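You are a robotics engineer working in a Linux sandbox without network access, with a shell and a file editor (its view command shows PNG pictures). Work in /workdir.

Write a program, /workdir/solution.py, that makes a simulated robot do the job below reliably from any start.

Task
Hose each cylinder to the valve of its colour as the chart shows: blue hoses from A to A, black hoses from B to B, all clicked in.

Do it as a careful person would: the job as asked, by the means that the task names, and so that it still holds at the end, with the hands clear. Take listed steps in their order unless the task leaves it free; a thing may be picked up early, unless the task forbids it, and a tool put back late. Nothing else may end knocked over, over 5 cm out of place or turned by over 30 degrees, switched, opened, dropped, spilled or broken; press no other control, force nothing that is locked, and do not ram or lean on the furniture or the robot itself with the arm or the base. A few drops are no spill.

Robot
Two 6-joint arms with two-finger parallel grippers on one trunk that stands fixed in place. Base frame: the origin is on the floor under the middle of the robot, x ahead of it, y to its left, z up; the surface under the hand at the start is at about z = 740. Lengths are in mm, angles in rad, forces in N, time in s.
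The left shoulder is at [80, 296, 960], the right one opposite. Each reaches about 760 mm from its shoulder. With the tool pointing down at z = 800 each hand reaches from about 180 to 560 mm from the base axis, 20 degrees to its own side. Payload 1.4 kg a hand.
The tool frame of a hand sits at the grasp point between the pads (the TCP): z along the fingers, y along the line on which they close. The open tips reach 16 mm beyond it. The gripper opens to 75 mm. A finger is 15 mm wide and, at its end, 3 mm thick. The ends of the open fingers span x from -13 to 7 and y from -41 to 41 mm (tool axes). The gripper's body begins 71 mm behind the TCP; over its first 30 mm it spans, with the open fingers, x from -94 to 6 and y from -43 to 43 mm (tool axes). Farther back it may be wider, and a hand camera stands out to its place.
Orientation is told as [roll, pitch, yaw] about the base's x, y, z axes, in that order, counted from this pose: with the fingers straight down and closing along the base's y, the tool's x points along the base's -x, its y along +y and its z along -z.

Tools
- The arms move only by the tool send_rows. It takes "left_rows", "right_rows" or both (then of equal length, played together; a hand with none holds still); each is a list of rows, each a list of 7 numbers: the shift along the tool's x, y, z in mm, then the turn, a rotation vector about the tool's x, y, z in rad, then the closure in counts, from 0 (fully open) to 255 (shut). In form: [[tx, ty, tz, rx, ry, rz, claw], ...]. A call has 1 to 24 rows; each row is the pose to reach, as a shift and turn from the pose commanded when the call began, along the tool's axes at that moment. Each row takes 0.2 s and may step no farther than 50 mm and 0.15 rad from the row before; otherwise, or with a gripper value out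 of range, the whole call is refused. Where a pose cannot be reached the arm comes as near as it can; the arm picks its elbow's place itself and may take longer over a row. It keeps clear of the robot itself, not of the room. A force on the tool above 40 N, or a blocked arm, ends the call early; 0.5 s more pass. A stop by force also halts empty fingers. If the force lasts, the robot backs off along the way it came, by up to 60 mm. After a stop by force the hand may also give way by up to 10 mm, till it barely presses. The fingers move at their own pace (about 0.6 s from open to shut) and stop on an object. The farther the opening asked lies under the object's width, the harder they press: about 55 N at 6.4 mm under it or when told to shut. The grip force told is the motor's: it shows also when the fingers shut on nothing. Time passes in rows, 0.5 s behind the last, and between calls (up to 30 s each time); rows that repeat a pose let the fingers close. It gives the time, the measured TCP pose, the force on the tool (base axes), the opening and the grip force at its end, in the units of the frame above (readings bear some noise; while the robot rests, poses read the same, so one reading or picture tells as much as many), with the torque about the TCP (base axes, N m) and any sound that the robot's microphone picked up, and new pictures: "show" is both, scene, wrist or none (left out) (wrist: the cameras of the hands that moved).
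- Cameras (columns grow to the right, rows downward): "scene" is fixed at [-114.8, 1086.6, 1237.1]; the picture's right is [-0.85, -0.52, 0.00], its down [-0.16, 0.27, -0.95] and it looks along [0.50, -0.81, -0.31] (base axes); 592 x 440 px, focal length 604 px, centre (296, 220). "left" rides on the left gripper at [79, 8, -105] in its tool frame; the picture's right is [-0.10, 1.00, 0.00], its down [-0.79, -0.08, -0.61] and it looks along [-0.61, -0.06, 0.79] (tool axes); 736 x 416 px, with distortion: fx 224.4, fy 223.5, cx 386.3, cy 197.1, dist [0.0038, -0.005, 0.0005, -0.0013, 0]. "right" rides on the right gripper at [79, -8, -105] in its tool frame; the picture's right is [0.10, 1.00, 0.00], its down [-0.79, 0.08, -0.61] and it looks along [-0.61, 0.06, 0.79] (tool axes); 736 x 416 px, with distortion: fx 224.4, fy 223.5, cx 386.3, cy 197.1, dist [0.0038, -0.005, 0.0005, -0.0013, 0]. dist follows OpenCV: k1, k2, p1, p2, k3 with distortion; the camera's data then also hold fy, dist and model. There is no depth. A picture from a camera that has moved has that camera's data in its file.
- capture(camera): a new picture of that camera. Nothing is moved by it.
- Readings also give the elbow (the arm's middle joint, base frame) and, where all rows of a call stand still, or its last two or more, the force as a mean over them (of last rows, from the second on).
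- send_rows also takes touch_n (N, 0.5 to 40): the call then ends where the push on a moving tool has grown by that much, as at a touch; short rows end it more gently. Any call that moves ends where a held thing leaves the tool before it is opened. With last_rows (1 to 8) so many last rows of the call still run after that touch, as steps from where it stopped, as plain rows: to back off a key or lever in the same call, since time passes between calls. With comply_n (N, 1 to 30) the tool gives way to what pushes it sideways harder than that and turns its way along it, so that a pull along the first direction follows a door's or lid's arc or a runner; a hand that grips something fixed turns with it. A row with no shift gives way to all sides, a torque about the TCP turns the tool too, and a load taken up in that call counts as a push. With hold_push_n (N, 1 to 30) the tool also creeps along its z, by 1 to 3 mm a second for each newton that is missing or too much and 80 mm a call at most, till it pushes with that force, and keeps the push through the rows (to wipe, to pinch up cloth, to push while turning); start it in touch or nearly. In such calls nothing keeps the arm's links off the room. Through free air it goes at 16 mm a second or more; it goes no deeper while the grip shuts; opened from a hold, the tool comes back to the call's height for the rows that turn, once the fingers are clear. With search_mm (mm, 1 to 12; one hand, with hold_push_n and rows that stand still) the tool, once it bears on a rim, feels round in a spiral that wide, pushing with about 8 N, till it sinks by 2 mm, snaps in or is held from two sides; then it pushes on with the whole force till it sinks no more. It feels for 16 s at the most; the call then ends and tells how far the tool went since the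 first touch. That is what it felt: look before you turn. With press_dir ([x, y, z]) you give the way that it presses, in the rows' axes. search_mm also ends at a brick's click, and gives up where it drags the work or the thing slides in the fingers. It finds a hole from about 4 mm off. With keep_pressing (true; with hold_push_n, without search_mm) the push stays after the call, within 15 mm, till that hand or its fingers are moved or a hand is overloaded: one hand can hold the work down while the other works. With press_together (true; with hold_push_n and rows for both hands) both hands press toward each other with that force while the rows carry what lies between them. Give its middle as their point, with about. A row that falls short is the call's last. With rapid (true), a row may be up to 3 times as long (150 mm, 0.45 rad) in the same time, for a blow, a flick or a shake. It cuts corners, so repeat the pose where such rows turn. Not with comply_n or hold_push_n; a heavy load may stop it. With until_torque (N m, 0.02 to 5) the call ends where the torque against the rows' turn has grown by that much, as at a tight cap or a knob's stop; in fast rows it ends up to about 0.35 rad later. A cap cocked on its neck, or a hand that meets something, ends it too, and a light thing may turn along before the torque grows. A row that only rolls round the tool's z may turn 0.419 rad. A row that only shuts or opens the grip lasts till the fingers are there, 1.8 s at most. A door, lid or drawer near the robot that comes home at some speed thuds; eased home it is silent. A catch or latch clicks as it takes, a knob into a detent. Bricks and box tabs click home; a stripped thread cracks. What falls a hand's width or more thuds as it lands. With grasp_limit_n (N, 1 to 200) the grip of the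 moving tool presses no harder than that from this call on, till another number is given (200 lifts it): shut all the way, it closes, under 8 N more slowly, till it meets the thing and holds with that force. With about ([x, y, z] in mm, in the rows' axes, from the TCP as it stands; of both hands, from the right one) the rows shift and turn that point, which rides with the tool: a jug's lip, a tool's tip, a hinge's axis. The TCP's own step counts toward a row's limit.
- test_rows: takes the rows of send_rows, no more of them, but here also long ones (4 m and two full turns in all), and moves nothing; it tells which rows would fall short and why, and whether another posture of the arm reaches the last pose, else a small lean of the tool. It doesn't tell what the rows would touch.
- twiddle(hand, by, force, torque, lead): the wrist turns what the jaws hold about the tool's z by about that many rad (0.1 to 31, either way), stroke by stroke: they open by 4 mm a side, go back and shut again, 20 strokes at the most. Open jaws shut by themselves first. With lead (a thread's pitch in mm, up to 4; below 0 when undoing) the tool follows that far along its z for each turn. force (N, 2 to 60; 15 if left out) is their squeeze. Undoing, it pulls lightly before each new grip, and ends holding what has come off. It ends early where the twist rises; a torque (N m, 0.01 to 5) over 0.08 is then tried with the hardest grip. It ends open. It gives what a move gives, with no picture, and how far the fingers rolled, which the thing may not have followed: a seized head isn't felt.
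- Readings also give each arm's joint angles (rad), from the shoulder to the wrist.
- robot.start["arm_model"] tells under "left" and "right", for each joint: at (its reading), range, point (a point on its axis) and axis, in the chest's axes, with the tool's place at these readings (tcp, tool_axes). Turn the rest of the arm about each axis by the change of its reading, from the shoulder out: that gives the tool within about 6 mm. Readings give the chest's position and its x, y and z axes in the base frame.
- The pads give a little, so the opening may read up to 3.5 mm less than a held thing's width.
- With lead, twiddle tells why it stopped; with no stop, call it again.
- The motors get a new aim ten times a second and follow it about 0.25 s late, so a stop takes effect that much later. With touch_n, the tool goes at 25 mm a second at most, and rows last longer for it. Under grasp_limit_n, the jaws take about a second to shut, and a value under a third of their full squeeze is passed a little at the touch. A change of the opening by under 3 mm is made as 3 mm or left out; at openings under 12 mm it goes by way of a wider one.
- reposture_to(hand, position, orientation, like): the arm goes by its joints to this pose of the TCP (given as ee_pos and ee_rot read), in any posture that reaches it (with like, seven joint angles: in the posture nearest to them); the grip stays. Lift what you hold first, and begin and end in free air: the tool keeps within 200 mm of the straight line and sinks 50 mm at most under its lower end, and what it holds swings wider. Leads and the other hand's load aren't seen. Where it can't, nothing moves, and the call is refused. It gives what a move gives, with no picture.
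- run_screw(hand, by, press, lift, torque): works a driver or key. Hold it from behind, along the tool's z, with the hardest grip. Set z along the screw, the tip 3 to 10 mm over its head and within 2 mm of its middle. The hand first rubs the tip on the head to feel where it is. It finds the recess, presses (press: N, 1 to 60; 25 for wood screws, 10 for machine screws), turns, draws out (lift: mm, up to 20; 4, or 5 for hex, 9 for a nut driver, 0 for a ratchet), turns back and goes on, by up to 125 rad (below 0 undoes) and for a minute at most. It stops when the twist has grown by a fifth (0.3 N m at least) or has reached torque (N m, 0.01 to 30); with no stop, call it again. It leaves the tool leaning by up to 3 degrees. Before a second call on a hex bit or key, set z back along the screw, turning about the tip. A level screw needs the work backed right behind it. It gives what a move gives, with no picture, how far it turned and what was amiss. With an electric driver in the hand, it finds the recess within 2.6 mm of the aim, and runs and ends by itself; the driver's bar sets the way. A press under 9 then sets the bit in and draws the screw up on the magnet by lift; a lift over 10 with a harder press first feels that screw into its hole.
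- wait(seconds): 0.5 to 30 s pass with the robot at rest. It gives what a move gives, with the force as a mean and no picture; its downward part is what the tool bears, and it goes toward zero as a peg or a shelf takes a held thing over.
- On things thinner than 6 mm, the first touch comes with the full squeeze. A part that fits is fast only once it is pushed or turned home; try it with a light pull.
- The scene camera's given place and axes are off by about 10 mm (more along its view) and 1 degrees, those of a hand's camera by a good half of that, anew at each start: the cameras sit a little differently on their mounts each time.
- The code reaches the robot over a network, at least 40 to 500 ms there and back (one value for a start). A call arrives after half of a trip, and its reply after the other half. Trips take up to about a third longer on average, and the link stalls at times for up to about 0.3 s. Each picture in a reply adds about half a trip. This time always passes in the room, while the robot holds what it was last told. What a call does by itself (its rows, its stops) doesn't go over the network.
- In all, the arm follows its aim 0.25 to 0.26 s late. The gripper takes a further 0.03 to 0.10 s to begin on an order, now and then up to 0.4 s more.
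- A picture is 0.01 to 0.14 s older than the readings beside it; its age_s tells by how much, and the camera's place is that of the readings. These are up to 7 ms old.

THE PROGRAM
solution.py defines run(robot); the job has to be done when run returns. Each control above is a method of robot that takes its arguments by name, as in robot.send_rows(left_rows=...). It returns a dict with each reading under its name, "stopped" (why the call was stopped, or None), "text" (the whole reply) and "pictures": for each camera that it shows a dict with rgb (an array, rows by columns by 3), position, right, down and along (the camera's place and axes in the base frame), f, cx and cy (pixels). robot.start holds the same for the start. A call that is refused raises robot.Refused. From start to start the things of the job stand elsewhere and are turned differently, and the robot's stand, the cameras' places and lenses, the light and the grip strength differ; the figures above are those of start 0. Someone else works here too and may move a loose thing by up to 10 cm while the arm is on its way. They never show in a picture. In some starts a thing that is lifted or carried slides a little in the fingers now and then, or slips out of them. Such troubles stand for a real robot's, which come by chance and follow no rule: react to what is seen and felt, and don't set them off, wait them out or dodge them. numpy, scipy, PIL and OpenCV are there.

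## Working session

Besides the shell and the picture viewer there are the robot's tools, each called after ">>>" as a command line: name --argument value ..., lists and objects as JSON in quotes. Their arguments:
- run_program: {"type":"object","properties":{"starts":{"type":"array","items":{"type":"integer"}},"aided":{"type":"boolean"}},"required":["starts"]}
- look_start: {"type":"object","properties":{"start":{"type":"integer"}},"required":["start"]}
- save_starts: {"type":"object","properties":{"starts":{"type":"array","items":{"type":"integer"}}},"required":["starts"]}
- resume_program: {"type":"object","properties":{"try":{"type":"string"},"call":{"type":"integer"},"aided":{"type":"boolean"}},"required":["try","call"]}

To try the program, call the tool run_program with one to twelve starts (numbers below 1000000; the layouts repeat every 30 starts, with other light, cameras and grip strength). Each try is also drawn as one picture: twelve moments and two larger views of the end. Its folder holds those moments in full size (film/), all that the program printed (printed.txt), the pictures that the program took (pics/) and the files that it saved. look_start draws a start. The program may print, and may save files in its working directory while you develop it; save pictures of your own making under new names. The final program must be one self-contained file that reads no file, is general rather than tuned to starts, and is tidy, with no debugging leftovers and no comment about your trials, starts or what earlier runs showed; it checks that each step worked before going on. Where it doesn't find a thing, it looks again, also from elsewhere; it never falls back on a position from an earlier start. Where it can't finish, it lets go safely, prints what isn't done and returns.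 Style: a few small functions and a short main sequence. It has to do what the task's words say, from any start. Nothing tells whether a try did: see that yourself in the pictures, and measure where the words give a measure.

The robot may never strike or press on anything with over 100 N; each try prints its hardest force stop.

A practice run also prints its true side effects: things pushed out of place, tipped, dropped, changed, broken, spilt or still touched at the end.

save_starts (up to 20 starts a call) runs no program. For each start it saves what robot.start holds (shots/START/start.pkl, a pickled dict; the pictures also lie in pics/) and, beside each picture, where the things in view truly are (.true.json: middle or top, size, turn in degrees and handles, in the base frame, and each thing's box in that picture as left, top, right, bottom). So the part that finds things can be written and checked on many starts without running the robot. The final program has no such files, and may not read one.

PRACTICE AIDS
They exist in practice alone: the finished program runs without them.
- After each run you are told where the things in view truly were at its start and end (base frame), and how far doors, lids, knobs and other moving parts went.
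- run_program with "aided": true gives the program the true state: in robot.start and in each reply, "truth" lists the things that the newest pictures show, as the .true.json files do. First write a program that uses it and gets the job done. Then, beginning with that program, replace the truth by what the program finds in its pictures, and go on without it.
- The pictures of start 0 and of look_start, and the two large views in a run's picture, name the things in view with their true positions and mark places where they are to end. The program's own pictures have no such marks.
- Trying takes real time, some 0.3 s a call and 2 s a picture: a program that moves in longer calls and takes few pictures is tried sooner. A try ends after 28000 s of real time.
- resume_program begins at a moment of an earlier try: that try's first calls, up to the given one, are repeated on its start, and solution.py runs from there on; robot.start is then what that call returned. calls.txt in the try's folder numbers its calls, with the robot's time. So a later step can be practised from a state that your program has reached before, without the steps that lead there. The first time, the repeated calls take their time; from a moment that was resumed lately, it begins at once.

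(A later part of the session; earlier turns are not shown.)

```bash
cd /workdir/dev; cat f_fetch.py g_take.py
```

```text
# ---------------------------------------------------------------- fetching a hose from the table

PICK_SLANT = np.radians(56)
# The way of a hand that lays down a hose held by its bend, as mm toward the plugs and up: the legs stay taut.
LAYING = ((0, 200), (210, 200), (190, 175), (110, 155), (45, 110), (12, 55), (0, 10))


class NoHose(Mishap):
    """Both hands have searched the table in vain."""


class Grip:
    """A plug between the fingers: its pose in the tool frame, and the side to which its hose bends."""

    def __init__(self, plug, bend):
        plug[1, 3] = 0
        self.plug, self.first, self.bend, self.fits = plug, plug, bend, 0

    @property
    def slant(self):
        """The angle between the plug and the fingers."""
        return np.arctan2(self.plug[0, 0], self.plug[2, 0])

    def check(self, arm, view):
        """Corrects the plug's place by its outline, unless a hose hides it."""
        side = unit(np.cross(self.first[:3, 0], (self.first - arm.eye())[:3, 3]))
        fits = outline_fits(view, arm.tool @ self.first, arm.tool[:3, :3] @ side, arm.width)
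        if fits.max() > 0.31:
            self.fits = self.fits / 2 + fits
            along, across = np.array(np.unravel_index(self.fits.argmax(), fits.shape)) / 4 - [10, 4]
            self.plug = shift(across * side) @ self.first @ shift(along, 0, 0)
        self.quality='q%.2f%s'%(fits.max(),(inv(self.first)@self.plug)[:2,3].round(1)) #dbg


def grasp(plug, slant, depth, along=-24.0, roll=0.0):
    """Tool pose(s) with the camera on the nipple's side and the plug's axis so deep past the TCP."""
    return plug @ turn(0, roll) @ shift(along, 0, 0) @ aim([0, 0, 0], np.pi, slant - np.pi / 2) @ shift(0, 0, -depth)


def heading_of(plug):
    return np.arctan2(plug[1, 0], plug[0, 0])


def level(heading):
    return np.stack([np.cos(heading), np.sin(heading), 0 * heading], -1)


def trace_hose(view, tube, plug, steps=44):
    """Follows a lying hose from its plug round the bend: points 7 mm apart, and its heading at each."""
    turns = np.arange(-4, 5) * 0.09
    points, headings = apply(plug, [[[COLLAR, 0, -3.5]]]), np.full((1, 1), heading_of(plug) + np.pi)
    scores = np.zeros(1)
    for k in range(steps):
        ahead = headings[:, -1:] + turns
        spots = points[:, -1:] + 7 * level(ahead)
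        gain = scores[:, None] + view.sample(spots, tube) - (1.5 if 14 <= k < 34 else 8) * turns ** 2
        old, new = np.unravel_index(np.argsort(-gain, None)[:400], gain.shape)
        points, headings = np.c_["1", points[old], spots[old, new, None]], np.c_[headings[old], ahead[old, new]]
        scores = gain[old, new]
    return points[0], headings[0]


class Look:
    """A picture of the table with its lying plugs of one colour, and maps of such hose and of bare mat."""

    def __init__(self, view, colour, centre, half):
        maps, disc = materials(view, colour), cv2.getStructuringElement(cv2.MORPH_ELLIPSE, (13, 13))
        on_mat = ramp(cv2.morphologyEx(maps[..., MAT], cv2.MORPH_CLOSE, disc), 0.8, 1)
        line = ramp(cv2.morphologyEx(np.log(blur(view.rgb[..., 1], 0.8) + 4), cv2.MORPH_BLACKHAT, disc), 0.08, 0.33)
        self.view, self.bare = view, np.minimum(maps[..., MAT], 1 - line)
        self.tube = blur(maps[..., TUBE] if colour == "blue" else np.maximum(line, maps[..., TUBE]) * on_mat, 1.0)
        found = find_plugs([view], [maps], centre, half, 0.6)[:10]
        self.plugs = [refine_plug([view], [maps], plug, flat_on_table) for _, plug in found]
        self.hoses = []

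    def clutter(self, plug):
        """Square millimetres of other things where the fingers come down beside a plug."""
        across = np.outer([-1, 1], np.arange(12, 21, 2))
        return 4 * ramp(1 - beside(self.view, self.bare, plug, *choices(np.arange(-60, -19, 2), across)), 0.4, 0.8).sum()


class Lying:
    """A hose on the table, traced in a picture from one of its plugs."""

    def __init__(self, look, plug):
        view, self.look, self.plug, self.clutter = look.view, look, plug, look.clutter(plug)
        self.points, self.headings = trace_hose(view, look.tube, plug)
        turned = self.headings[32] - self.headings[0]
        self.bend, self.seen = np.sign(turned), view.sample(self.points, look.tube) > 0.35
        self.whole = abs(turned) > 1.0 and self.seen[:33].mean() > 0.8
        self.neat = self.whole and 1.9 < abs(turned) < 3.45 and abs(self.headings[14] - self.headings[0]) < 1.1
        gaps = np.outer([-1, 1], 5 + norm(plug[:3, 3] - view.T[:3, 3]) / 50 + np.array([0, 4, 8])).reshape(6, 1, 1)
        self.alone = view.sample(self.points + gaps * level(self.headings + np.pi / 2), look.bare).min(0) > 0.35
        self.crossed = (~self.alone).sum() > 3
        self.cost = plug[0, 3] + 2 * min(self.clutter, 100) + 300 * (1 - self.alone.mean()) + 150 * (not self.neat)

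    def shared(self):
        """Which of its points lie on the traces of more than two plugs: there two hoses look like one."""
        return sum((norm(self.points[:, None] - other.points).min(1) < 9) & other.whole for other in self.look.hoses) > 2


def pick_poses(plug):
    """Poses to look at a lying plug closely, to hover over it and to grip it."""
    return np.stack([grasp(plug @ shift(back, 0, up), PICK_SLANT, 16.5, -19) for back, up in ((-55, 22), (0, 22), (0, 0))], -3)


def pick_room(arm, plate, plug):
    return arm.room(pick_poses(plug), plate.boxes[1:]).min(-1)


def pick(arm, plate, colour, hose):
    """Takes a lying plug after a close look at it."""
    close = pick_poses(hose.plug)[0]
    arm.open(23)
    arm.travel(arm.near(shift(50 * UP) @ close, plate.boxes, 5), plate.boxes)
    arm.move(close)
    look = Look(arm.view(), colour, apply(hose.plug, [-34, 0, 0]), 20)
    plug = min(look.plugs, key=lambda plug: norm(plug[:3, 3] - hose.plug[:3, 3]), default=None)
    if plug is None or plug[:3, 0] @ hose.plug[:3, 0] < 0.8 or pick_room(arm, plate, plug) < 2:
        raise Mishap("the plug was not where it had been seen")
    _, over, down = pick_poses(plug)
    arm.move(over)
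    arm.settle(over, 1.0)
    arm.move(shift(-5 * UP) @ down, step=8)
    arm.open(0)
    miss = (arm.tool - down)[:3, 3]
    dbg('pick', arm.side, plug[:3, 3].round(), 'clutter %.0f %.0f' % (hose.clutter, look.clutter(plug)), 'miss', miss.round(1), arm.width, arm.force)
    if not (11.6 < arm.width < 15.5 and miss[2] < 1.5):
        raise Mishap("the fingers missed the lying plug")
    arm.grip = Grip(inv(down) @ plug, hose.bend)
    arm.move(*(arm.near(shift(z * UP) @ down, plate.boxes, 5) for z in (60, 170)), step=15)


def free_places(arm, plate, looks, bend):
    """Poses for the plug of a hose to be laid anew: on bare mat and easy to pick, the best first."""
    x, y, heading = choices(np.arange(210, 380, 30), np.arange(60, 400, 40), (1.5, 1.8, 2.1))
    plugs = plug_at(x, arm.sign * y, -arm.sign * heading, np.pi / 2)
    along, across = choices(np.arange(-215, 36, 5), np.arange(-30, 96, 5))
    area = apply(plugs, np.c_[along, -bend * across, 0 * along - 5])
    taken = np.max([look.view.sample(area, look.bare) for look in looks], 0) < 0.5
    room = np.min([pick_room(arm, plate, plugs @ turn(2, off)) for off in (-0.3, 0.3)], 0)
    cost = taken @ np.where(along > -90, 3, 1) + 10 * np.maximum(15 - room, 0) + abs(y - 250) / 4
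    return plugs[np.argsort(cost)[:12]]


def at_rest(plug, bend):
    """Points and headings, as in a trace, of a hose that lies in its natural U from this plug."""
    headings = heading_of(plug) + np.pi + bend * np.pi * ramp(np.arange(33), 17, 31)
    return apply(plug, [COLLAR + 7, 0, 0]) + 7 * np.cumsum(level(headings), 0), headings


def plan_drag(arm, plate, looks, hose, tried):
    """Poses to pinch a lying hose, to carry it hanging to a free place and to draw it out there; None if out of reach."""
    k, flip, lean = choices(np.arange(2, 32), (0, np.pi), np.arange(-3, 7) * 0.15)

    def pinching(points, headings):
        return aim(np.c_[points[k, :2], TABLE_Z + 16 * np.cos(lean) + 3 * abs(np.sin(lean))], headings[k] + flip, lean)
    pinch, crowded = pinching(hose.points, hose.headings), ~(hose.alone[k - 1] & hose.alone[k] & hose.alone[k + 1])
    cost = 4 * abs(k - 24) + 20 * abs(lean) + 100 * crowded + 70 * hose.shared()[k] + 300 * ~hose.seen[k] + 100 * failures(hose.points[k], tried)
    for place in free_places(arm, plate, looks, hose.bend):
        down = pinching(*at_rest(place, hose.bend))
        way = [shift(out * place[:3, 0] + up * UP) @ down for out, up in LAYING]
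        best = arm.best_of(np.stack([shift(12 * UP) @ pinch, shift(40 * UP) @ pinch, *way], 1), cost, plate.boxes, 4)
        if best is not None and cost[best] < 300:
            return pinch[best], [T[best] for T in way]
    return None


def drag(arm, plate, pinch, way):
    """Lays a hose anew."""
    arm.open(25)
    arm.travel(shift(40 * UP) @ pinch, plate.boxes)
    arm.move(shift(15 * UP) @ pinch)
    arm.settle(shift(15 * UP) @ pinch, 1.0)
    arm.move(shift(-2.5 * UP) @ pinch, step=6)
    arm.settle(pinch, 4.0, 2)
    arm.open(0)
    dbg('pinch', arm.side, pinch[:3, 3].round(), (arm.tool - pinch)[:3, 3].round(1), arm.width, arm.force, 'to', way[-1][:3, 3].round())
    if arm.width < 2.5:
        raise Mishap("the fingers missed the hose")
    arm.move(shift(40 * UP) @ pinch, step=15)
    for T in way[:2]:
        arm.travel(T, plate.boxes, 22)
    arm.robot.wait(seconds=1.0)
    arm.move(*way[2:], step=14)
    arm.open(25)
    arm.move(arm.near(shift(50 * UP) @ arm.tool, plate.boxes, 5))


def failures(points, tried):
    """How often the fingers have already gone to these points."""
    return sum(norm((points - spot)[..., :2]) < 12 for spot in tried)


def survey(arm, plate, colour, looks, x, y, lean):
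    """Adds a look at the table from over a spot; tells the hoses that show in it."""
    arm.travel(arm.near(aim([x, y, 950], arm.heading([x, y]) / 2, lean), plate.boxes), plate.boxes)
    look = Look(arm.view(), colour, arm.tool[:3, 3] + [100, 0, 0], 280)
    look.hoses = [Lying(look, plug) for plug in look.plugs]
    looks.append(look)
    for h in look.hoses: dbg('  plug', h.plug[:3, 3].round(), round(np.degrees(heading_of(h.plug))), 'clutter %.0f seen %.2f alone %.2f turn %.0f' % (h.clutter, h.seen.mean(), h.alone.mean(), np.degrees(h.headings[32] - h.headings[0])), h.neat, 'X' * int(h.crossed), 'room %.0f' % pick_room(arm, plate, h.plug))
    return look.hoses


def fetch(plate, colour, tried, fussy=True):
    """Ends with a hose of this colour hanging from one hand by a plug, or laid anew where that can be done."""
    own = plate.arms[colour != "blue"]
    for arm in (own, own.other):
        s, looks, hoses = arm.sign, [], []
        y = plate.place[1] * 0.6 + s * 320
        park(arm.other, plate)
        arm.open(75)
        for k, spot in enumerate(((260, y, 0), (370, y, 0), (470, y, 0.25), (260, s * 80, 0), (330, y + s * 170, 0.1),
                                  (500, y - s * 90, 0.5), (490, y + s * 100, 0.45), (260, y + s * 90, -0.25))):
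            hoses = sorted(hoses + survey(arm, plate, colour, looks, *spot), key=lambda hose: hose.cost)
            for hose in hoses:
                if ((hose.neat or hose.whole and len(tried) > 3 or not fussy) and hose.clutter < 30
                        and (not hose.crossed or k > 2 or k > 1 and len(tried) > 1)
                        and not failures(hose.plug[:3, 3], tried) and pick_room(arm, plate, hose.plug) > 8):
                    tried.append(hose.plug[:3, 3])
                    return pick(arm, plate, colour, hose)
            for hose in hoses if k > 1 else ():
                poses = (hose.whole or not fussy and hose.seen[:10].all()) and plan_drag(arm, plate, looks, hose, tried)
                if poses:
                    tried.append(poses[0][:3, 3])
                    return drag(arm, plate, *poses)
    if fussy:
        return fetch(plate, colour, tried, False)
    raise NoHose("no " + colour + " hose was found within reach")


# ---------------------------------------------------------------- getting both ends into the hands

TAKE_SLANT = np.radians(59)  # at less slant the gripper's body would push the hose away
TAKE_DEPTH, HELD_DEPTH = 7.0, 10.0  # a standing plug gives way a little toward the fingertips
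STANDING_TILT = np.radians(11)  # the hose draws the free plug's top at least so far toward the holding hand


def standing_spot(arm, plate):
    """Where the free plug of the held hose is to stand, so that both legs are just in front of the plate."""
    farther = arm.sign * arm.grip.bend
    return np.array([max(plate.place[0] - 165 + 30 * farther, 250 + 20 * farther), 0, TABLE_Z])


def stand(arm, plate):
    """Stands the free plug of the held hose on its nipple; tells about where it is."""
    s, side, spot = arm.sign, -arm.sign * arm.grip.bend, standing_spot(arm, plate)

    def holding(y, z):
        return aim(spot + [62 * side, s * y, z], -s * np.pi / 2, arm.grip.slant)
    height = max(arm.tool[2, 3] - TABLE_Z, 200)
    if s * arm.tool[1, 3] > 150:
        arm.travel(arm.near(holding(300 + max(0, s * plate.place[1]), height), plate.boxes), plate.boxes, 25)
    if height > 250:
        arm.travel(arm.near(holding(30, height), plate.boxes, 0), plate.boxes, 25)
    arm.travel(arm.near(holding(30, 165), plate.boxes, 0), plate.boxes, 15)
    arm.robot.wait(seconds=1.5)
    arm.move(holding(30, 90), holding(50, 60), step=8)
    return spot


def find_standing(arm, plate, colour, spot):
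    """Measures the plug that stands near a spot from three sides."""
    arm.open(75)
    views = []
    for yaw in (-0.55, 0.55, 0):
        T = shift(spot) @ turn(2, yaw - arm.sign * np.pi / 2) @ aim([-75, 0, 125], 0, 0.3)
        arm.travel(arm.near(T, plate.boxes, 8), plate.boxes)
        keep('look',st=state(plate),side=arm.side,what='stand',spot=spot) #dbg
        views.append(arm.view())
    maps = [materials(view, colour) for view in views]
    found = find_plugs(views, maps, spot, 75, 0.6, np.radians([7, 15, 25, 35]),
                       arm.sign * np.pi / 2 + np.array([-1.5, 1.6]))
    dbg('  standing', [(round(f[0], 2), f[1][:3, 3].round().tolist()) for f in found[:3]]); tell(arm.robot, colour)

    def lifted(plug):
        return plug[2, 3] - plug_at(0, 0, 0, np.arccos(np.clip(-plug[2, 0], -1, 1)))[2, 3]

    def prior(plug):
        more = arm.sign * plug[1, 0] - STANDING_TILT
        return [lifted(plug) / 1.2, more / (0.1 if more > 0 else 0.01)]
    for _, plug in found[:1]:
        plug = refine_plug(views, maps, refine_plug(views, maps, plug, prior, 40), prior, 40)
        sight = plug[:3, 3] - views[-1].T[:3, 3]
        dbg('  lifted', lifted(plug))
        if abs(lifted(plug)) < 12 and norm((plug - arm.other.tool)[:2, 3]) > 40:
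            return shift(-sight / sight[2] * lifted(plug)) @ plug
    arm.other.grip.bend *= -1
    raise Mishap("the free plug was not seen standing")


def take(arm, plate, colour, spot):
    """Grips the standing plug from the side; where room is short, the closing fingers right it sideways."""
    plug = find_standing(arm, plate, colour, spot)
    middle, (righted, roll) = apply(plug, [-24, 0, 0]), choices((0, 0.5, 1), np.arange(0, 6.28, 0.1))
    plugs = shift(middle) @ turn(1, righted * np.clip(plug[0, 0], -0.25, 0.25)) @ shift(-middle) @ plug
    at = grasp(plugs, TAKE_SLANT, TAKE_DEPTH, roll=roll)
    poses = np.stack([at @ shift(15, 0, -35), at], 1)
    in_hoses = np.maximum(-arm.room(poses, plate.boxes).min(1), 0)
    best = arm.best_of(poses, 100 * norm(at[:, :2, 1] - [arm.sign, 0]) + 3 * in_hoses + 8 * righted, plate.solid, 2)
    if best is None:
        raise Mishap("the free plug is out of reach")
    before, at = poses[best]
    arm.open(32)
    arm.travel(before, plate.boxes, 25)
    arm.settle(before, 1.5)
    arm.move(at, step=8)
    arm.settle(at, 1.5, 2)
    plug = inv(arm.tool) @ plugs[best]
    arm.open(0)
    dbg('take', arm.side, (arm.tool @ plug)[:3, 3].round(1), 'axis', (arm.tool @ plug)[:3, 0], 'miss', untwist(inv(at) @ arm.tool).round(2), righted[best], arm.width)
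    if not 11.3 < arm.width < 16.5:
        let_go(arm)
        raise Mishap("the fingers missed the free plug")
    arm.grip = Grip(plug, arm.other.grip.bend)


def let_go(arm):
    arm.grip = None
    arm.open(28)
    arm.move(arm.tool @ shift(0, 0, -25), shift(60 * UP) @ arm.tool @ shift(0, 0, -25), step=15)


def put_down(arm, plate):
    """Stands the held hose on the table and lets it sink over like a gate, so that it is not kinked."""
    spot = shift(standing_spot(arm, plate)[0] - 62 * arm.sign * arm.grip.bend, arm.sign * 350, TABLE_Z) @ turn(2, -arm.sign * np.pi / 2)
    arm.travel(arm.near(spot @ holding_at(arm.grip, 0, [0, 0, 140]), plate.boxes, 0), plate.boxes, 20)
    arm.move(*(spot @ holding_at(arm.grip, tilt, [40 * tilt, 0, 12 + 30 * np.cos(tilt)]) for tilt in np.linspace(0, 1.57, 7)), step=12)
    let_go(arm)
```

```bash
cd /workdir/dev; cat h_insert.py i_main.py x_help.py z_dev.py; cat build.sh
```

```text
# ---------------------------------------------------------------- plugging in

GRIPPER = np.array([[[-94, -43, -190], [6, 43, -58]], [[-45, -18, -58], [7, 18, 16]], [[6, -15, -135], [105, 15, -100]]])
BLOCKS = np.array([[x, 20, 16, 165] for x in (-56, 0, 56)])  # middles and half sizes of the rows on the plate
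STRAIGHT_ELBOW = -1.02  # beyond this the arm neither yields nor feels well
# Where a plug may come down, counted from its port, so that the hand then pushes fitted hoses aside rather than down.
DESCENTS = np.array([[0, 0, 0], [-45, 0, 0], [-30, 30, 0], [-30, -30, 0], [0, 32, 0], [0, -32, 0]])


def at_port(port, yaw):
    return shift(PORTS[port]) @ turn(2, yaw)


def holding_at(grip, tilt, offset):
    """The tool's pose (port frame) that has the plug's tip at an offset, the plug tilted with its top forward."""
    T = aim([0, 0, 0], 0, grip.slant - tilt)
    return shift(offset - (T @ grip.plug)[..., :3, 3]) @ T


class Plugging:
    """An arm that brings its plug to a port; offsets count from the port, with x pointing away from the hand."""

    def __init__(self, arm, plate, port, yaw, lean, *descent):
        self.arm, self.port, self.on_plate, self.descent = arm, port, at_port(port, yaw), np.array(descent)
        self.frame, self.tilt, self.upright = plate.T @ self.on_plate, arm.grip.slant - lean, 0.012
        self.lead, self.landed, self.clicked = np.zeros(6), 0.0, False

    @property
    def plug(self):
        return self.arm.tool @ self.arm.grip.plug

    @property
    def tip(self):
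        return (inv(self.frame) @ self.plug)[:3, 3]

    @property
    def sunk(self):
        """How far the tip is below where it touched down."""
        return self.landed - self.plug[2, 3]

    def pose(self, tilt, offset):
        return self.frame @ holding_at(self.arm.grip, tilt, offset)

    def aims(self, tilt, offset, force=(0, 0, 0)):
        return self.arm.aims(self.pose(tilt, offset), self.arm.grip.plug, self.frame[:3, :3] @ force) + self.lead

    def play(self, aims):
        drive({self.arm: list(frames(self.arm.base, np.array(aims))[-1])}, pressing=True)
        text = self.arm.reply["text"]
        self.clicked = (self.clicked or "snap" in text) and not re.search(r"\bpop\b", text)

    def ease(self, goal, rows=3, shake=0):
        """Goes to these aims, and shakes the joints there with so many strokes."""
        start = joints(self.arm.base, self.arm.command)
        rows = max(rows, int(norm(goal - start) / 0.06) + 1)
        self.play([*np.linspace(start, goal, rows + 1)[1:], *shaken(goal, shake)])

    def look(self):
        """Corrects where the port is taken to be, and the plug in the fingers."""
        view = self.arm.view()
        self.arm.grip.check(self.arm, view)
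        T = self.on_plate @ inv(self.frame) @ view.T
        for reach in (8.0, 3.0):
            ports, pixels = trace_ports(view, T, reach, half_hidden=self.port)
            if len(ports):
                T = camera_from_ports(view, T, ports, pixels, 2, 0.015)
        self.frame = view.T @ inv(T) @ self.on_plate
        self.ports=ports; keep('hover', side=self.arm.side, frame=self.frame, T=view.T, plug=self.plug) #dbg

    def land(self, aside, press):
        """Sets the tilted nipple down beyond the hole; the joints get a lead against hoses that push the hand off."""
        over = np.array([11, aside, 7])
        log = [] #dbg
        for _ in range(4):
            self.ease(self.aims(self.tilt, over), 2, 2)
            self.look()
            log.append(self.tip.round(1)) #dbg
            if norm(self.tip - over) < 4.5:
                break
            if not self.arm.reply["stopped"]:
                self.lead = np.clip(self.lead + 0.8 * (self.aims(self.tilt, over) - self.lead - self.arm.q), -0.08, 0.08)
        self.ease(self.aims(self.tilt, over * [1, 1, 0], -UP))
        self.ease(self.aims(self.tilt, over * [1, 1, 0], -press * UP), 2)
        self.look()
        self.landed = self.plug[2, 3]
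        dbg('land', self.arm.side, *log, self.lead.round(2), self.arm.grip.quality, self.arm.width, len(self.ports), '' if self.port in self.ports else 'PORT NOT SEEN')

    def seat(self, aside, press):
        """Draws the nipple back over the port till it drops in, and rights it there; tells whether it sank."""
        self.land(aside, press)
        top, least, sideways, stalls = self.tip[2], 2 + press / 4, 0.0, 0
        pull, hole = least, np.clip(-2.4 * (top + 0.85), -5, 3)  # the landing's height tells the error along the line of sight
        log = ['hole %.1f' % hole, str(self.tip.round(1))] #dbg
        for _ in range(22):
            last = self.tip
            way = unit([-max(last[0] - hole, 3), 1.2 * (aside - last[1]), 0])
            self.ease(self.aims(self.tilt, last + 1.5 * way, pull * way + [0, sideways, -press]), 1)
            self.look()
            left, moved = self.tip[0] - hole, (self.tip - last) @ way
            log.append('%.1f:%s%s' % (pull, self.tip.round(1), '' if self.port in self.ports else '?')) #dbg
            stalls = stalls + 1 if moved < 0.5 else 0
            pull += 0.5 * (moved < 1.5)
            sideways += 0.25 * np.clip(aside - self.tip[1], -2, 2) * (moved < 1.5)
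            dipped = stalls and left < 4.5 and self.tip[2] < top - 0.7
            if dipped or stalls > 1 and left < 2.5 and pull > least + 1.2 or left < -7 or pull > 10:
                break
        if -7 < left < 5:
            self.ease(self.aims(self.tilt, self.tip - UP, pull / 2 * way - 9 * UP), 1)
            self.ease(self.aims(self.upright, self.tip - 2 * UP, -9 * UP), 5, 4)
            if 1 < self.sunk < 3:
                self.pulse(self.upright, 17)
        dbg('drag', self.arm.side, round(np.degrees(self.arm.grip.slant)), *log, 'press %.1f side %.1f upright %.1f' % (press, sideways, self.sunk))
        return self.sunk > 2.5 and norm(self.tip[:2] - [hole, 0]) < 7

    def find_hole(self):
        for aside, press in ((0, 4), (0, 6), (1.2, 5), (-1.2, 5), (0, 7)):
            if self.seat(aside, press):
                return True
            self.lift()
        return False

    def pulse(self, tilt, peak):
        """Pushes the seated plug, as hard as the arm's aims have room for."""
        pushes = np.minimum([12, 16, 19, 22, peak - 1, peak, 20, 14, 8], peak)
        aims = np.array([self.aims(tilt, self.tip - 2 * UP, -push * UP) for push in pushes])
        self.play(aims[(self.arm.room(self.arm.tool_at(aims)) > -2) | (pushes < 15)])
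        self.peak = pushes[self.arm.room(self.arm.tool_at(aims)) > -2].max(initial=0) #dbg

    def snap(self):
        """Pushes till it clicks; the plug latches only when quite upright, so the tilt follows the way that it sinks."""
        depths, step = {}, 0
        while len(depths) < 7 and not self.clicked and (len(depths) < 2 or max(depths.values()) > 4):
            tilt = self.upright + 0.055 * step
            if depths:
                self.ease(self.aims(tilt, self.tip - UP, -8 * UP), 2, 2)
            tip = self.tip #dbg
            self.pulse(tilt, min(25 + len(depths), 28))
            depths[step] = self.sunk
            dbg('pulse', self.arm.side, round(np.degrees(tilt), 1), self.peak, tip.round(1), self.tip.round(1), 'sunk %.1f' % self.sunk, self.clicked)
            low, high = min(depths), max(depths)
            step = low - 1 if low > -3 and (depths[low] + 0.5 * low >= depths[high] + 0.5 * high or high > 3) else high + 1
        self.upright = np.clip(self.upright + 0.03 * max(depths, key=depths.get, default=0), -0.05, 0.09)
        return self.clicked

    def push_home(self):
        """Tells whether the seated plug clicked in; between the rounds it is lifted out and seated anew."""
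        for k in range(3):
            if k:
                self.lift()
            if (k == 0 or self.find_hole()) and self.snap():
                self.unload()
                break
        return self.clicked

    def unload(self):
        self.ease(self.aims(self.arm.grip.slant - np.arccos(-self.arm.tool[2, 2]), self.tip + 3 * UP))

    def lift(self):
        self.unload()
        for pull in range(6, 22, 2):
            if self.clicked:
                self.play([self.aims(self.upright, self.tip, pull * UP)])
        self.ease(self.aims(0.1, self.tip * [1, 1, 0] + 16 * UP), 3, 2)


def bending(poses, points, sinking):
    """How sharply a hose has to give way to the gripper in each row of poses, whichever way it does so best."""
    c = apply(inv(poses), points)[..., None, :]
    low, high = c - GRIPPER[:, 0] + 4, GRIPPER[:, 1] + 4 - c
    hit = row, step, point, _ = np.nonzero((np.minimum(low, high) > 0).all(-1))
    T, harms = poses[row, step], np.zeros((5, len(poses)))
    ahead = unit(T[:, :3, 2] * [1, 1, 0])
    trapped = sinking & (((points[point] - T[:, :3, 3]) * ahead).sum(-1) < 10)
    for harm, angle in zip(harms, np.radians([-90, -45, 0, 45, 90])):
        way = np.einsum("ni,nij->nj", apply(turn(2, angle), ahead), T[:, :3, :3])
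        escape = (np.where(way > 0, high[hit], low[hit]) / (abs(way) + 1e-6)).min(-1)
        ease = np.where(trapped, 1 + np.cos(angle), 1 - np.cos(angle) / 2)
        np.maximum.at(harm, row, escape * ease * (100 / points[point, 2]) ** 1.5)
    return harms.min(0)


def stances(arm, plate, port, other_port, hoses):
    """Yaws, leans and descents for a hand at a port, and what speaks against each: alone, and with each hose in place."""
    swerve, lean, k = choices(np.radians(np.arange(-40, 111, 5)), np.radians([38, 42, 46]), range(len(DESCENTS)))
    yaw, tilt, descent = arm.sign * (swerve - np.pi / 2), TAKE_SLANT - lean, DESCENTS[k]
    grip = Grip(inv(grasp(np.eye(4), TAKE_SLANT, HELD_DEPTH)), 0)
    ways = [holding_at(grip, 0 * tilt, [0, 0, -10]), holding_at(grip, tilt, [12, 0, 0])]
    ways += [holding_at(grip, tilt * (170 - z) / 156, descent + z * UP) for z in range(14, 171, 26)]
    poses = at_port(port, yaw)[:, None] @ np.stack(ways, 1)
    other = plate.T @ at_port(other_port, arm.sign * np.pi / 2) @ ways[1][0]
    room = arm.room(plate.T @ poses, plate.solid[2:], other)
    pushing = arm.room(arm.tool_at(arm.aims(plate.T @ poses[:, 0], grip.plug, -22 * UP)), (), other)
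    camera = apply(poses[:, 0], [[90, 0, -116]])
    over_block = (abs(camera[..., :2] - BLOCKS[:, :2]) < BLOCKS[:, 2:] + 16).all(-1).any(-1)
    stretched = STRAIGHT_ELBOW - arm.joints_for(plate.T @ poses[:, :3])[..., 2].min(1)
    tight = np.maximum([20 - room[:, :3].min(1), 1 - room.min(1) / 5, 4 * (2 - pushing), 70 * stretched], 0)
    alone = 3000 * over_block + 2 * (tight ** 2).sum(0) + 60 * swerve ** 2 + 100 * ((tilt.max() - tilt) / 0.07) ** 3 + norm(descent)
    return np.c_[yaw, lean, descent], alone, {
        hose: bending(poses[:, :2], arch(hose), False) ** 2
        + np.mean([bending(poses[:, 2:], arch(hose, sway), True) ** 2 for sway in (-35, 0, 35)], 0) for hose in hoses}


def plan(plate, hoses):
    """Orders the hoses, each with a stance for both hands, so that the hands keep clear of those plugged before."""
    ends = {port: stances(arm, plate, port, other, hoses) for hose in hoses for arm, port, other in zip(plate.arms, hose, hose[::-1])}

    def best(port, before):
        stance, alone, with_hose = ends[port]
        cost = alone + sum(with_hose[hose] for hose in before)
        return cost.min(), *stance[cost.argmin()]

    def steps(order):
        return np.array([[best(port, order[:k]) for port in hose] for k, hose in enumerate(order)])
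    order = min(permutations(hoses), key=lambda order: (steps(order)[..., 0] ** 2).sum())
    dbg('plan', *['%d,%d '%h+'/'.join('%d@%d%s%s'%(c,round(np.degrees(y)),'*'*int(t>0.7),'[%d,%d]'%(u,v) if u or v else '') for c,y,t,u,v,_ in x)+' |' for h,x in zip(order,steps(order))])
    return list(zip(order, steps(order)[..., 1:]))


def raised(T, z):
    return shift(max(0, z - T[2, 3]) * UP) @ T


def withdraw(arm, plate, side):
    """Takes a hand out from under the hoses toward a side and up; where one holds it, it tips forward till that slides off."""
    edge, lean = arm.tool @ shift(-94, 0, -85), np.arccos(-arm.tool[2, 2])
    back = -unit(edge[:3, 2] * [1, 1, 0])

    def tipped(pitch, away, aside):
        return shift(away * back + (6 + away / 2) * UP) @ edge @ turn(1, pitch) @ shift(94, aside, 85)
    arm.creep(tipped(0.2, 5, 0))
    for pitch, away, aside in ((0.2, 10, 45 * side), (lean / 2, 30, 70 * side), (lean, 45, 70 * side),
                               *((lean + 0.4, 45, y) for y in (70 * side, 50, -50))):
        low = arm.near(tipped(pitch, away, aside), plate.solid[2:], 3)
        arm.creep(low)
        if arm.creep(arm.near(raised(low, plate.place[2] + 180), plate.solid)):
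            return
        dbg('withdraw', arm.side, '%d/%d' % (np.degrees(pitch), aside))
        arm.other.view(); arm.view() #dbg
    raise Mishap("the " + arm.side + " hand is caught in a hose")


def failing_end(ends):
    """Seats both plugs and then pushes both home; tells the end at which that fails, if any."""
    try:
        return next((end for step in (Plugging.find_hole, Plugging.push_home) for end in ends if not step(end)), None)
    except Mishap:
        dbg('MISHAP a plug slipped out')
        return min(ends, key=lambda end: bool(end.arm.grip))


def carry(arms, poses, step=25):
    drive({arm: arm.line(T, step=step, angle=0.08) for arm, T in zip(arms, poses)})


def plug_in(plate, hose, stances):
    """Brings both held plugs to their ports and clicks them in; failing that, one hand has the hose in front again."""
    ends = [Plugging(arm, plate, port, *stance) for arm, port, stance in zip(plate.arms, hose, stances)]
    height = 170 if plate.hoses else 50
    front = [shift(0, end.arm.sign * 15, 0) @ raised(end.arm.tool, plate.place[2] + height + 20) for end in ends]
    carry(plate.arms, front)
    carry(plate.arms, [end.pose(0, end.descent + height * UP) for end in ends])
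    keep('top', st=state(plate)) #dbg
    for arm in plate.arms:
        arm.grip.check(arm, arm.view())
    dbg('top', *[a.grip.quality for a in plate.arms])
    carry(plate.arms, [end.pose(end.tilt, end.descent + [5, 0, 16]) for end in ends], 20)
    keep('over', st=state(plate)) #dbg
    failed = failing_end(sorted(ends, key=lambda end: end.arm.grip.plug[2, 3]))
    if not failed:
        plate.hoses.append(hose)
    for end in ends:
        if failed and end.arm.grip:
            end.lift()
        else:
            end.arm.grip = None
            end.arm.open(28)
    keep('open', st=state(plate)) #dbg
    for end in sorted(ends[::1 if PORT_IS_A[hose[0]] else -1], key=lambda end: bool(end.arm.grip)):
        withdraw(end.arm, plate, np.sign(end.descent[1]))
    if failed:
        carry(plate.arms, [raised(T, plate.place[2] + 210) for T in front])
        let_go(failed.arm)
        raise Mishap("a plug did not go into its port")


# ---------------------------------------------------------------- the job

def attempt(step, *arguments):
    """Runs a step that may fail; tells the mishap, if there was one."""
    try:
        step(*arguments)
    except Mishap as mishap:
        pass  # print
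        dbg('MISHAP', mishap)
        return mishap
    return None


def rise(arm, plate):
    """Lifts a hand clear of the hoses; it keeps a plug that it holds well, and nothing else."""
    if not arm.grip and arm.claw > 200:
        arm.open(25)
    z = plate.place[2] + (250 if arm.grip and arm.tool[0, 3] > plate.place[0] - 80 else 170)
    if arm.tool[2, 3] < z - 30:
        arm.move(arm.near(raised(arm.tool, z), plate.solid, 0), step=25)


def regrip(holder, plate, colour, misses):
    """Gets the free plug into the other hand; where that keeps failing, the hose is laid down to be picked anew."""
    park(holder.other, plate)
    if misses > 3:
        return put_down(holder, plate)
    take(holder.other, plate, colour, stand(holder, plate))


def connect(plate, hose, stances):
    """Fits one hose, going on from whatever the hands hold after a mishap."""
    colour, tried, misses, searches = colour_of(hose), [], 0, 0
    for _ in range(30):
        holders = [arm for arm in plate.arms if arm.grip]
        misses = misses + 1 if len(holders) == 1 else 0
        keep('step', st=state(plate)); dbg('STEP', hose, colour, [a.side for a in holders]) #dbg
        if len(holders) == 2:
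            mishap = attempt(plug_in, plate, hose, stances)
        elif holders:
            mishap = attempt(regrip, holders[0], plate, colour, misses)
        else:
            mishap = attempt(fetch, plate, colour, tried)
        for arm in plate.arms if mishap else ():
            attempt(rise, arm, plate)
        searches += isinstance(mishap, NoHose)
        if hose in plate.hoses or searches > 1:
            return
        if robot_time() > TLIMIT: raise TimeoutError #dbg
    for arm in plate.arms:
        if arm.grip and (arm.other.grip or attempt(put_down, arm, plate)):
            attempt(let_go, arm)


def colour_of(hose):
    return "blue" if PORT_IS_A[hose[0]] else "black"


def open_ports(plate):
    """The ports that a last look from both sides shows empty."""
    empty = set()
    for arm in plate.arms:
        attempt(park, arm.other, plate)
        T = aim(apply(plate.T, [0, arm.sign * 150, 200]), -arm.sign * np.pi / 2, 0.2)
        attempt(lambda: arm.travel(arm.near(T, plate.boxes), plate.boxes))
        view = arm.view()
        empty.update(trace_ports(view, inv(plate.T) @ view.T, 6.0)[0])
    return empty


def run(robot):
    try:
        plate = learn_plate(make_arms(robot))
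        steps = plan(plate, plate.wanted())
    except Mishap as mishap:
        print("Not done: no hose is fitted, as", mishap)
        return
    keep('cal', st=state(plate)); dbg('plate', plate.place, plate.rms, len(plate.sightings)) #dbg
    finish(plate, steps)


def finish(plate, steps):
    for hose, stances in steps:
        connect(plate, hose, stances)
        dbg('DONE', hose, hose in plate.hoses)
    empty = open_ports(plate)
    dbg('NOTE empty', *empty)
    for arm in plate.arms:
        attempt(park, arm, plate)
    for hose, _ in steps:
        if hose not in plate.hoses or empty.intersection(hose):
            print("Not done: the", colour_of(hose), "hose of the", ("near", "middle", "far")[hose[0] // 4], "valve")


def state(plate):
    return dict(place=plate.place.copy(),err=[a.error.copy() for a in plate.arms],mount=[a.mount for a in plate.arms],q=[a.q for a in plate.arms],w=[a.width for a in plate.arms],cmd=[a.command for a in plate.arms],
      grip=[a.grip and dict(plug=a.grip.plug.copy(),bend=a.grip.bend) for a in plate.arms],hoses=list(plate.hoses),chart=plate.chart,colours=np.nanmedian(plate.colours,0))
def things(robot,name): return [t for t in robot.truth or [] if t['name']==name]
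def tell(robot,col):
    if robot.truth: dbg('   T',*[(np.array(t['centre'],int).tolist(),t.get('tilt')) for t in robot.truth if t['name']==col+' hose plug' and t['centre'][2]>748])
def look(plate,arm,col,tag=''):
    keep('look',st=state(plate),side=arm.side,what=tag); v=arm.view(); dbg('look',tag,arm.side,arm.tool[:3,3].round(1),arm.width); tell(arm.robot,col); return v
TLIMIT=1e9
def robot_time(): return REC[0].t


import pickle, time, traceback
np.set_printoptions(precision=3, suppress=True, linewidth=220)
LOG=[]; NOTES=[]; REC=[None]
def dbg(*a):
    r=REC[0]
    NOTES.append(('[%d %.0fs] '%(r.n,r.t) if r else '')+' '.join(str(round(x,2)) if isinstance(x,float) else str(x) for x in a))
def keep(tag,**k): LOG.append(dict(tag=tag,n=REC[0].n if REC[0] else 0,**k))
class Rec:
    def __init__(s,robot):
        s.r=robot; s.n=0; s.t=0; s.start=dict(robot.start); s.Refused=robot.Refused; s.truth=s.start.get('truth')
        s.start.setdefault('arm_model',MODEL)
        LOG.append(s.slim(s.start,'start',{}))
    def slim(s,r,name,kw):
        d={k:v for k,v in r.items()}; d['call']=name; d['n']=s.n; d['kw']=kw
        if 'pictures' in d: d['pictures']={c:{**p,'rgb':cv2.imencode('.png',p['rgb'])[1]} for c,p in d['pictures'].items()}
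        return d
    def __getattr__(s,name):
        def f(**kw):
            r=getattr(s.r,name)(**kw); s.n+=1; s.t=r.get('t',s.t)
            if r.get('truth'): s.truth=r['truth']
            LOG.append(s.slim(r,name,kw))
            extra=[l for l in r['text'].split('\n') if not l.startswith(('left_','right_','chest','t:','stops so far','left joints','right joints'))]
            if extra and name!='capture': dbg('  >>',' | '.join(extra)[:300])
            return r
        return f
_run=run
def run(robot):
    REC[0]=Rec(robot); t0=time.process_time()
    try: _run(REC[0])
    except Exception: NOTES.append(traceback.format_exc()); print(traceback.format_exc().strip().split('\n')[-1][:80])
    finally:
        NOTES.append('cpu %.0f'%(time.process_time()-t0))
        pickle.dump(LOG,open('log.pkl','wb')); open('notes.txt','w').write('\n'.join(NOTES)+'\n')
#!/bin/sh
cd /workdir/dev; cat "$@" model.py z_dev.py > ../solution.py; python3 -m py_compile ../solution.py; date
```

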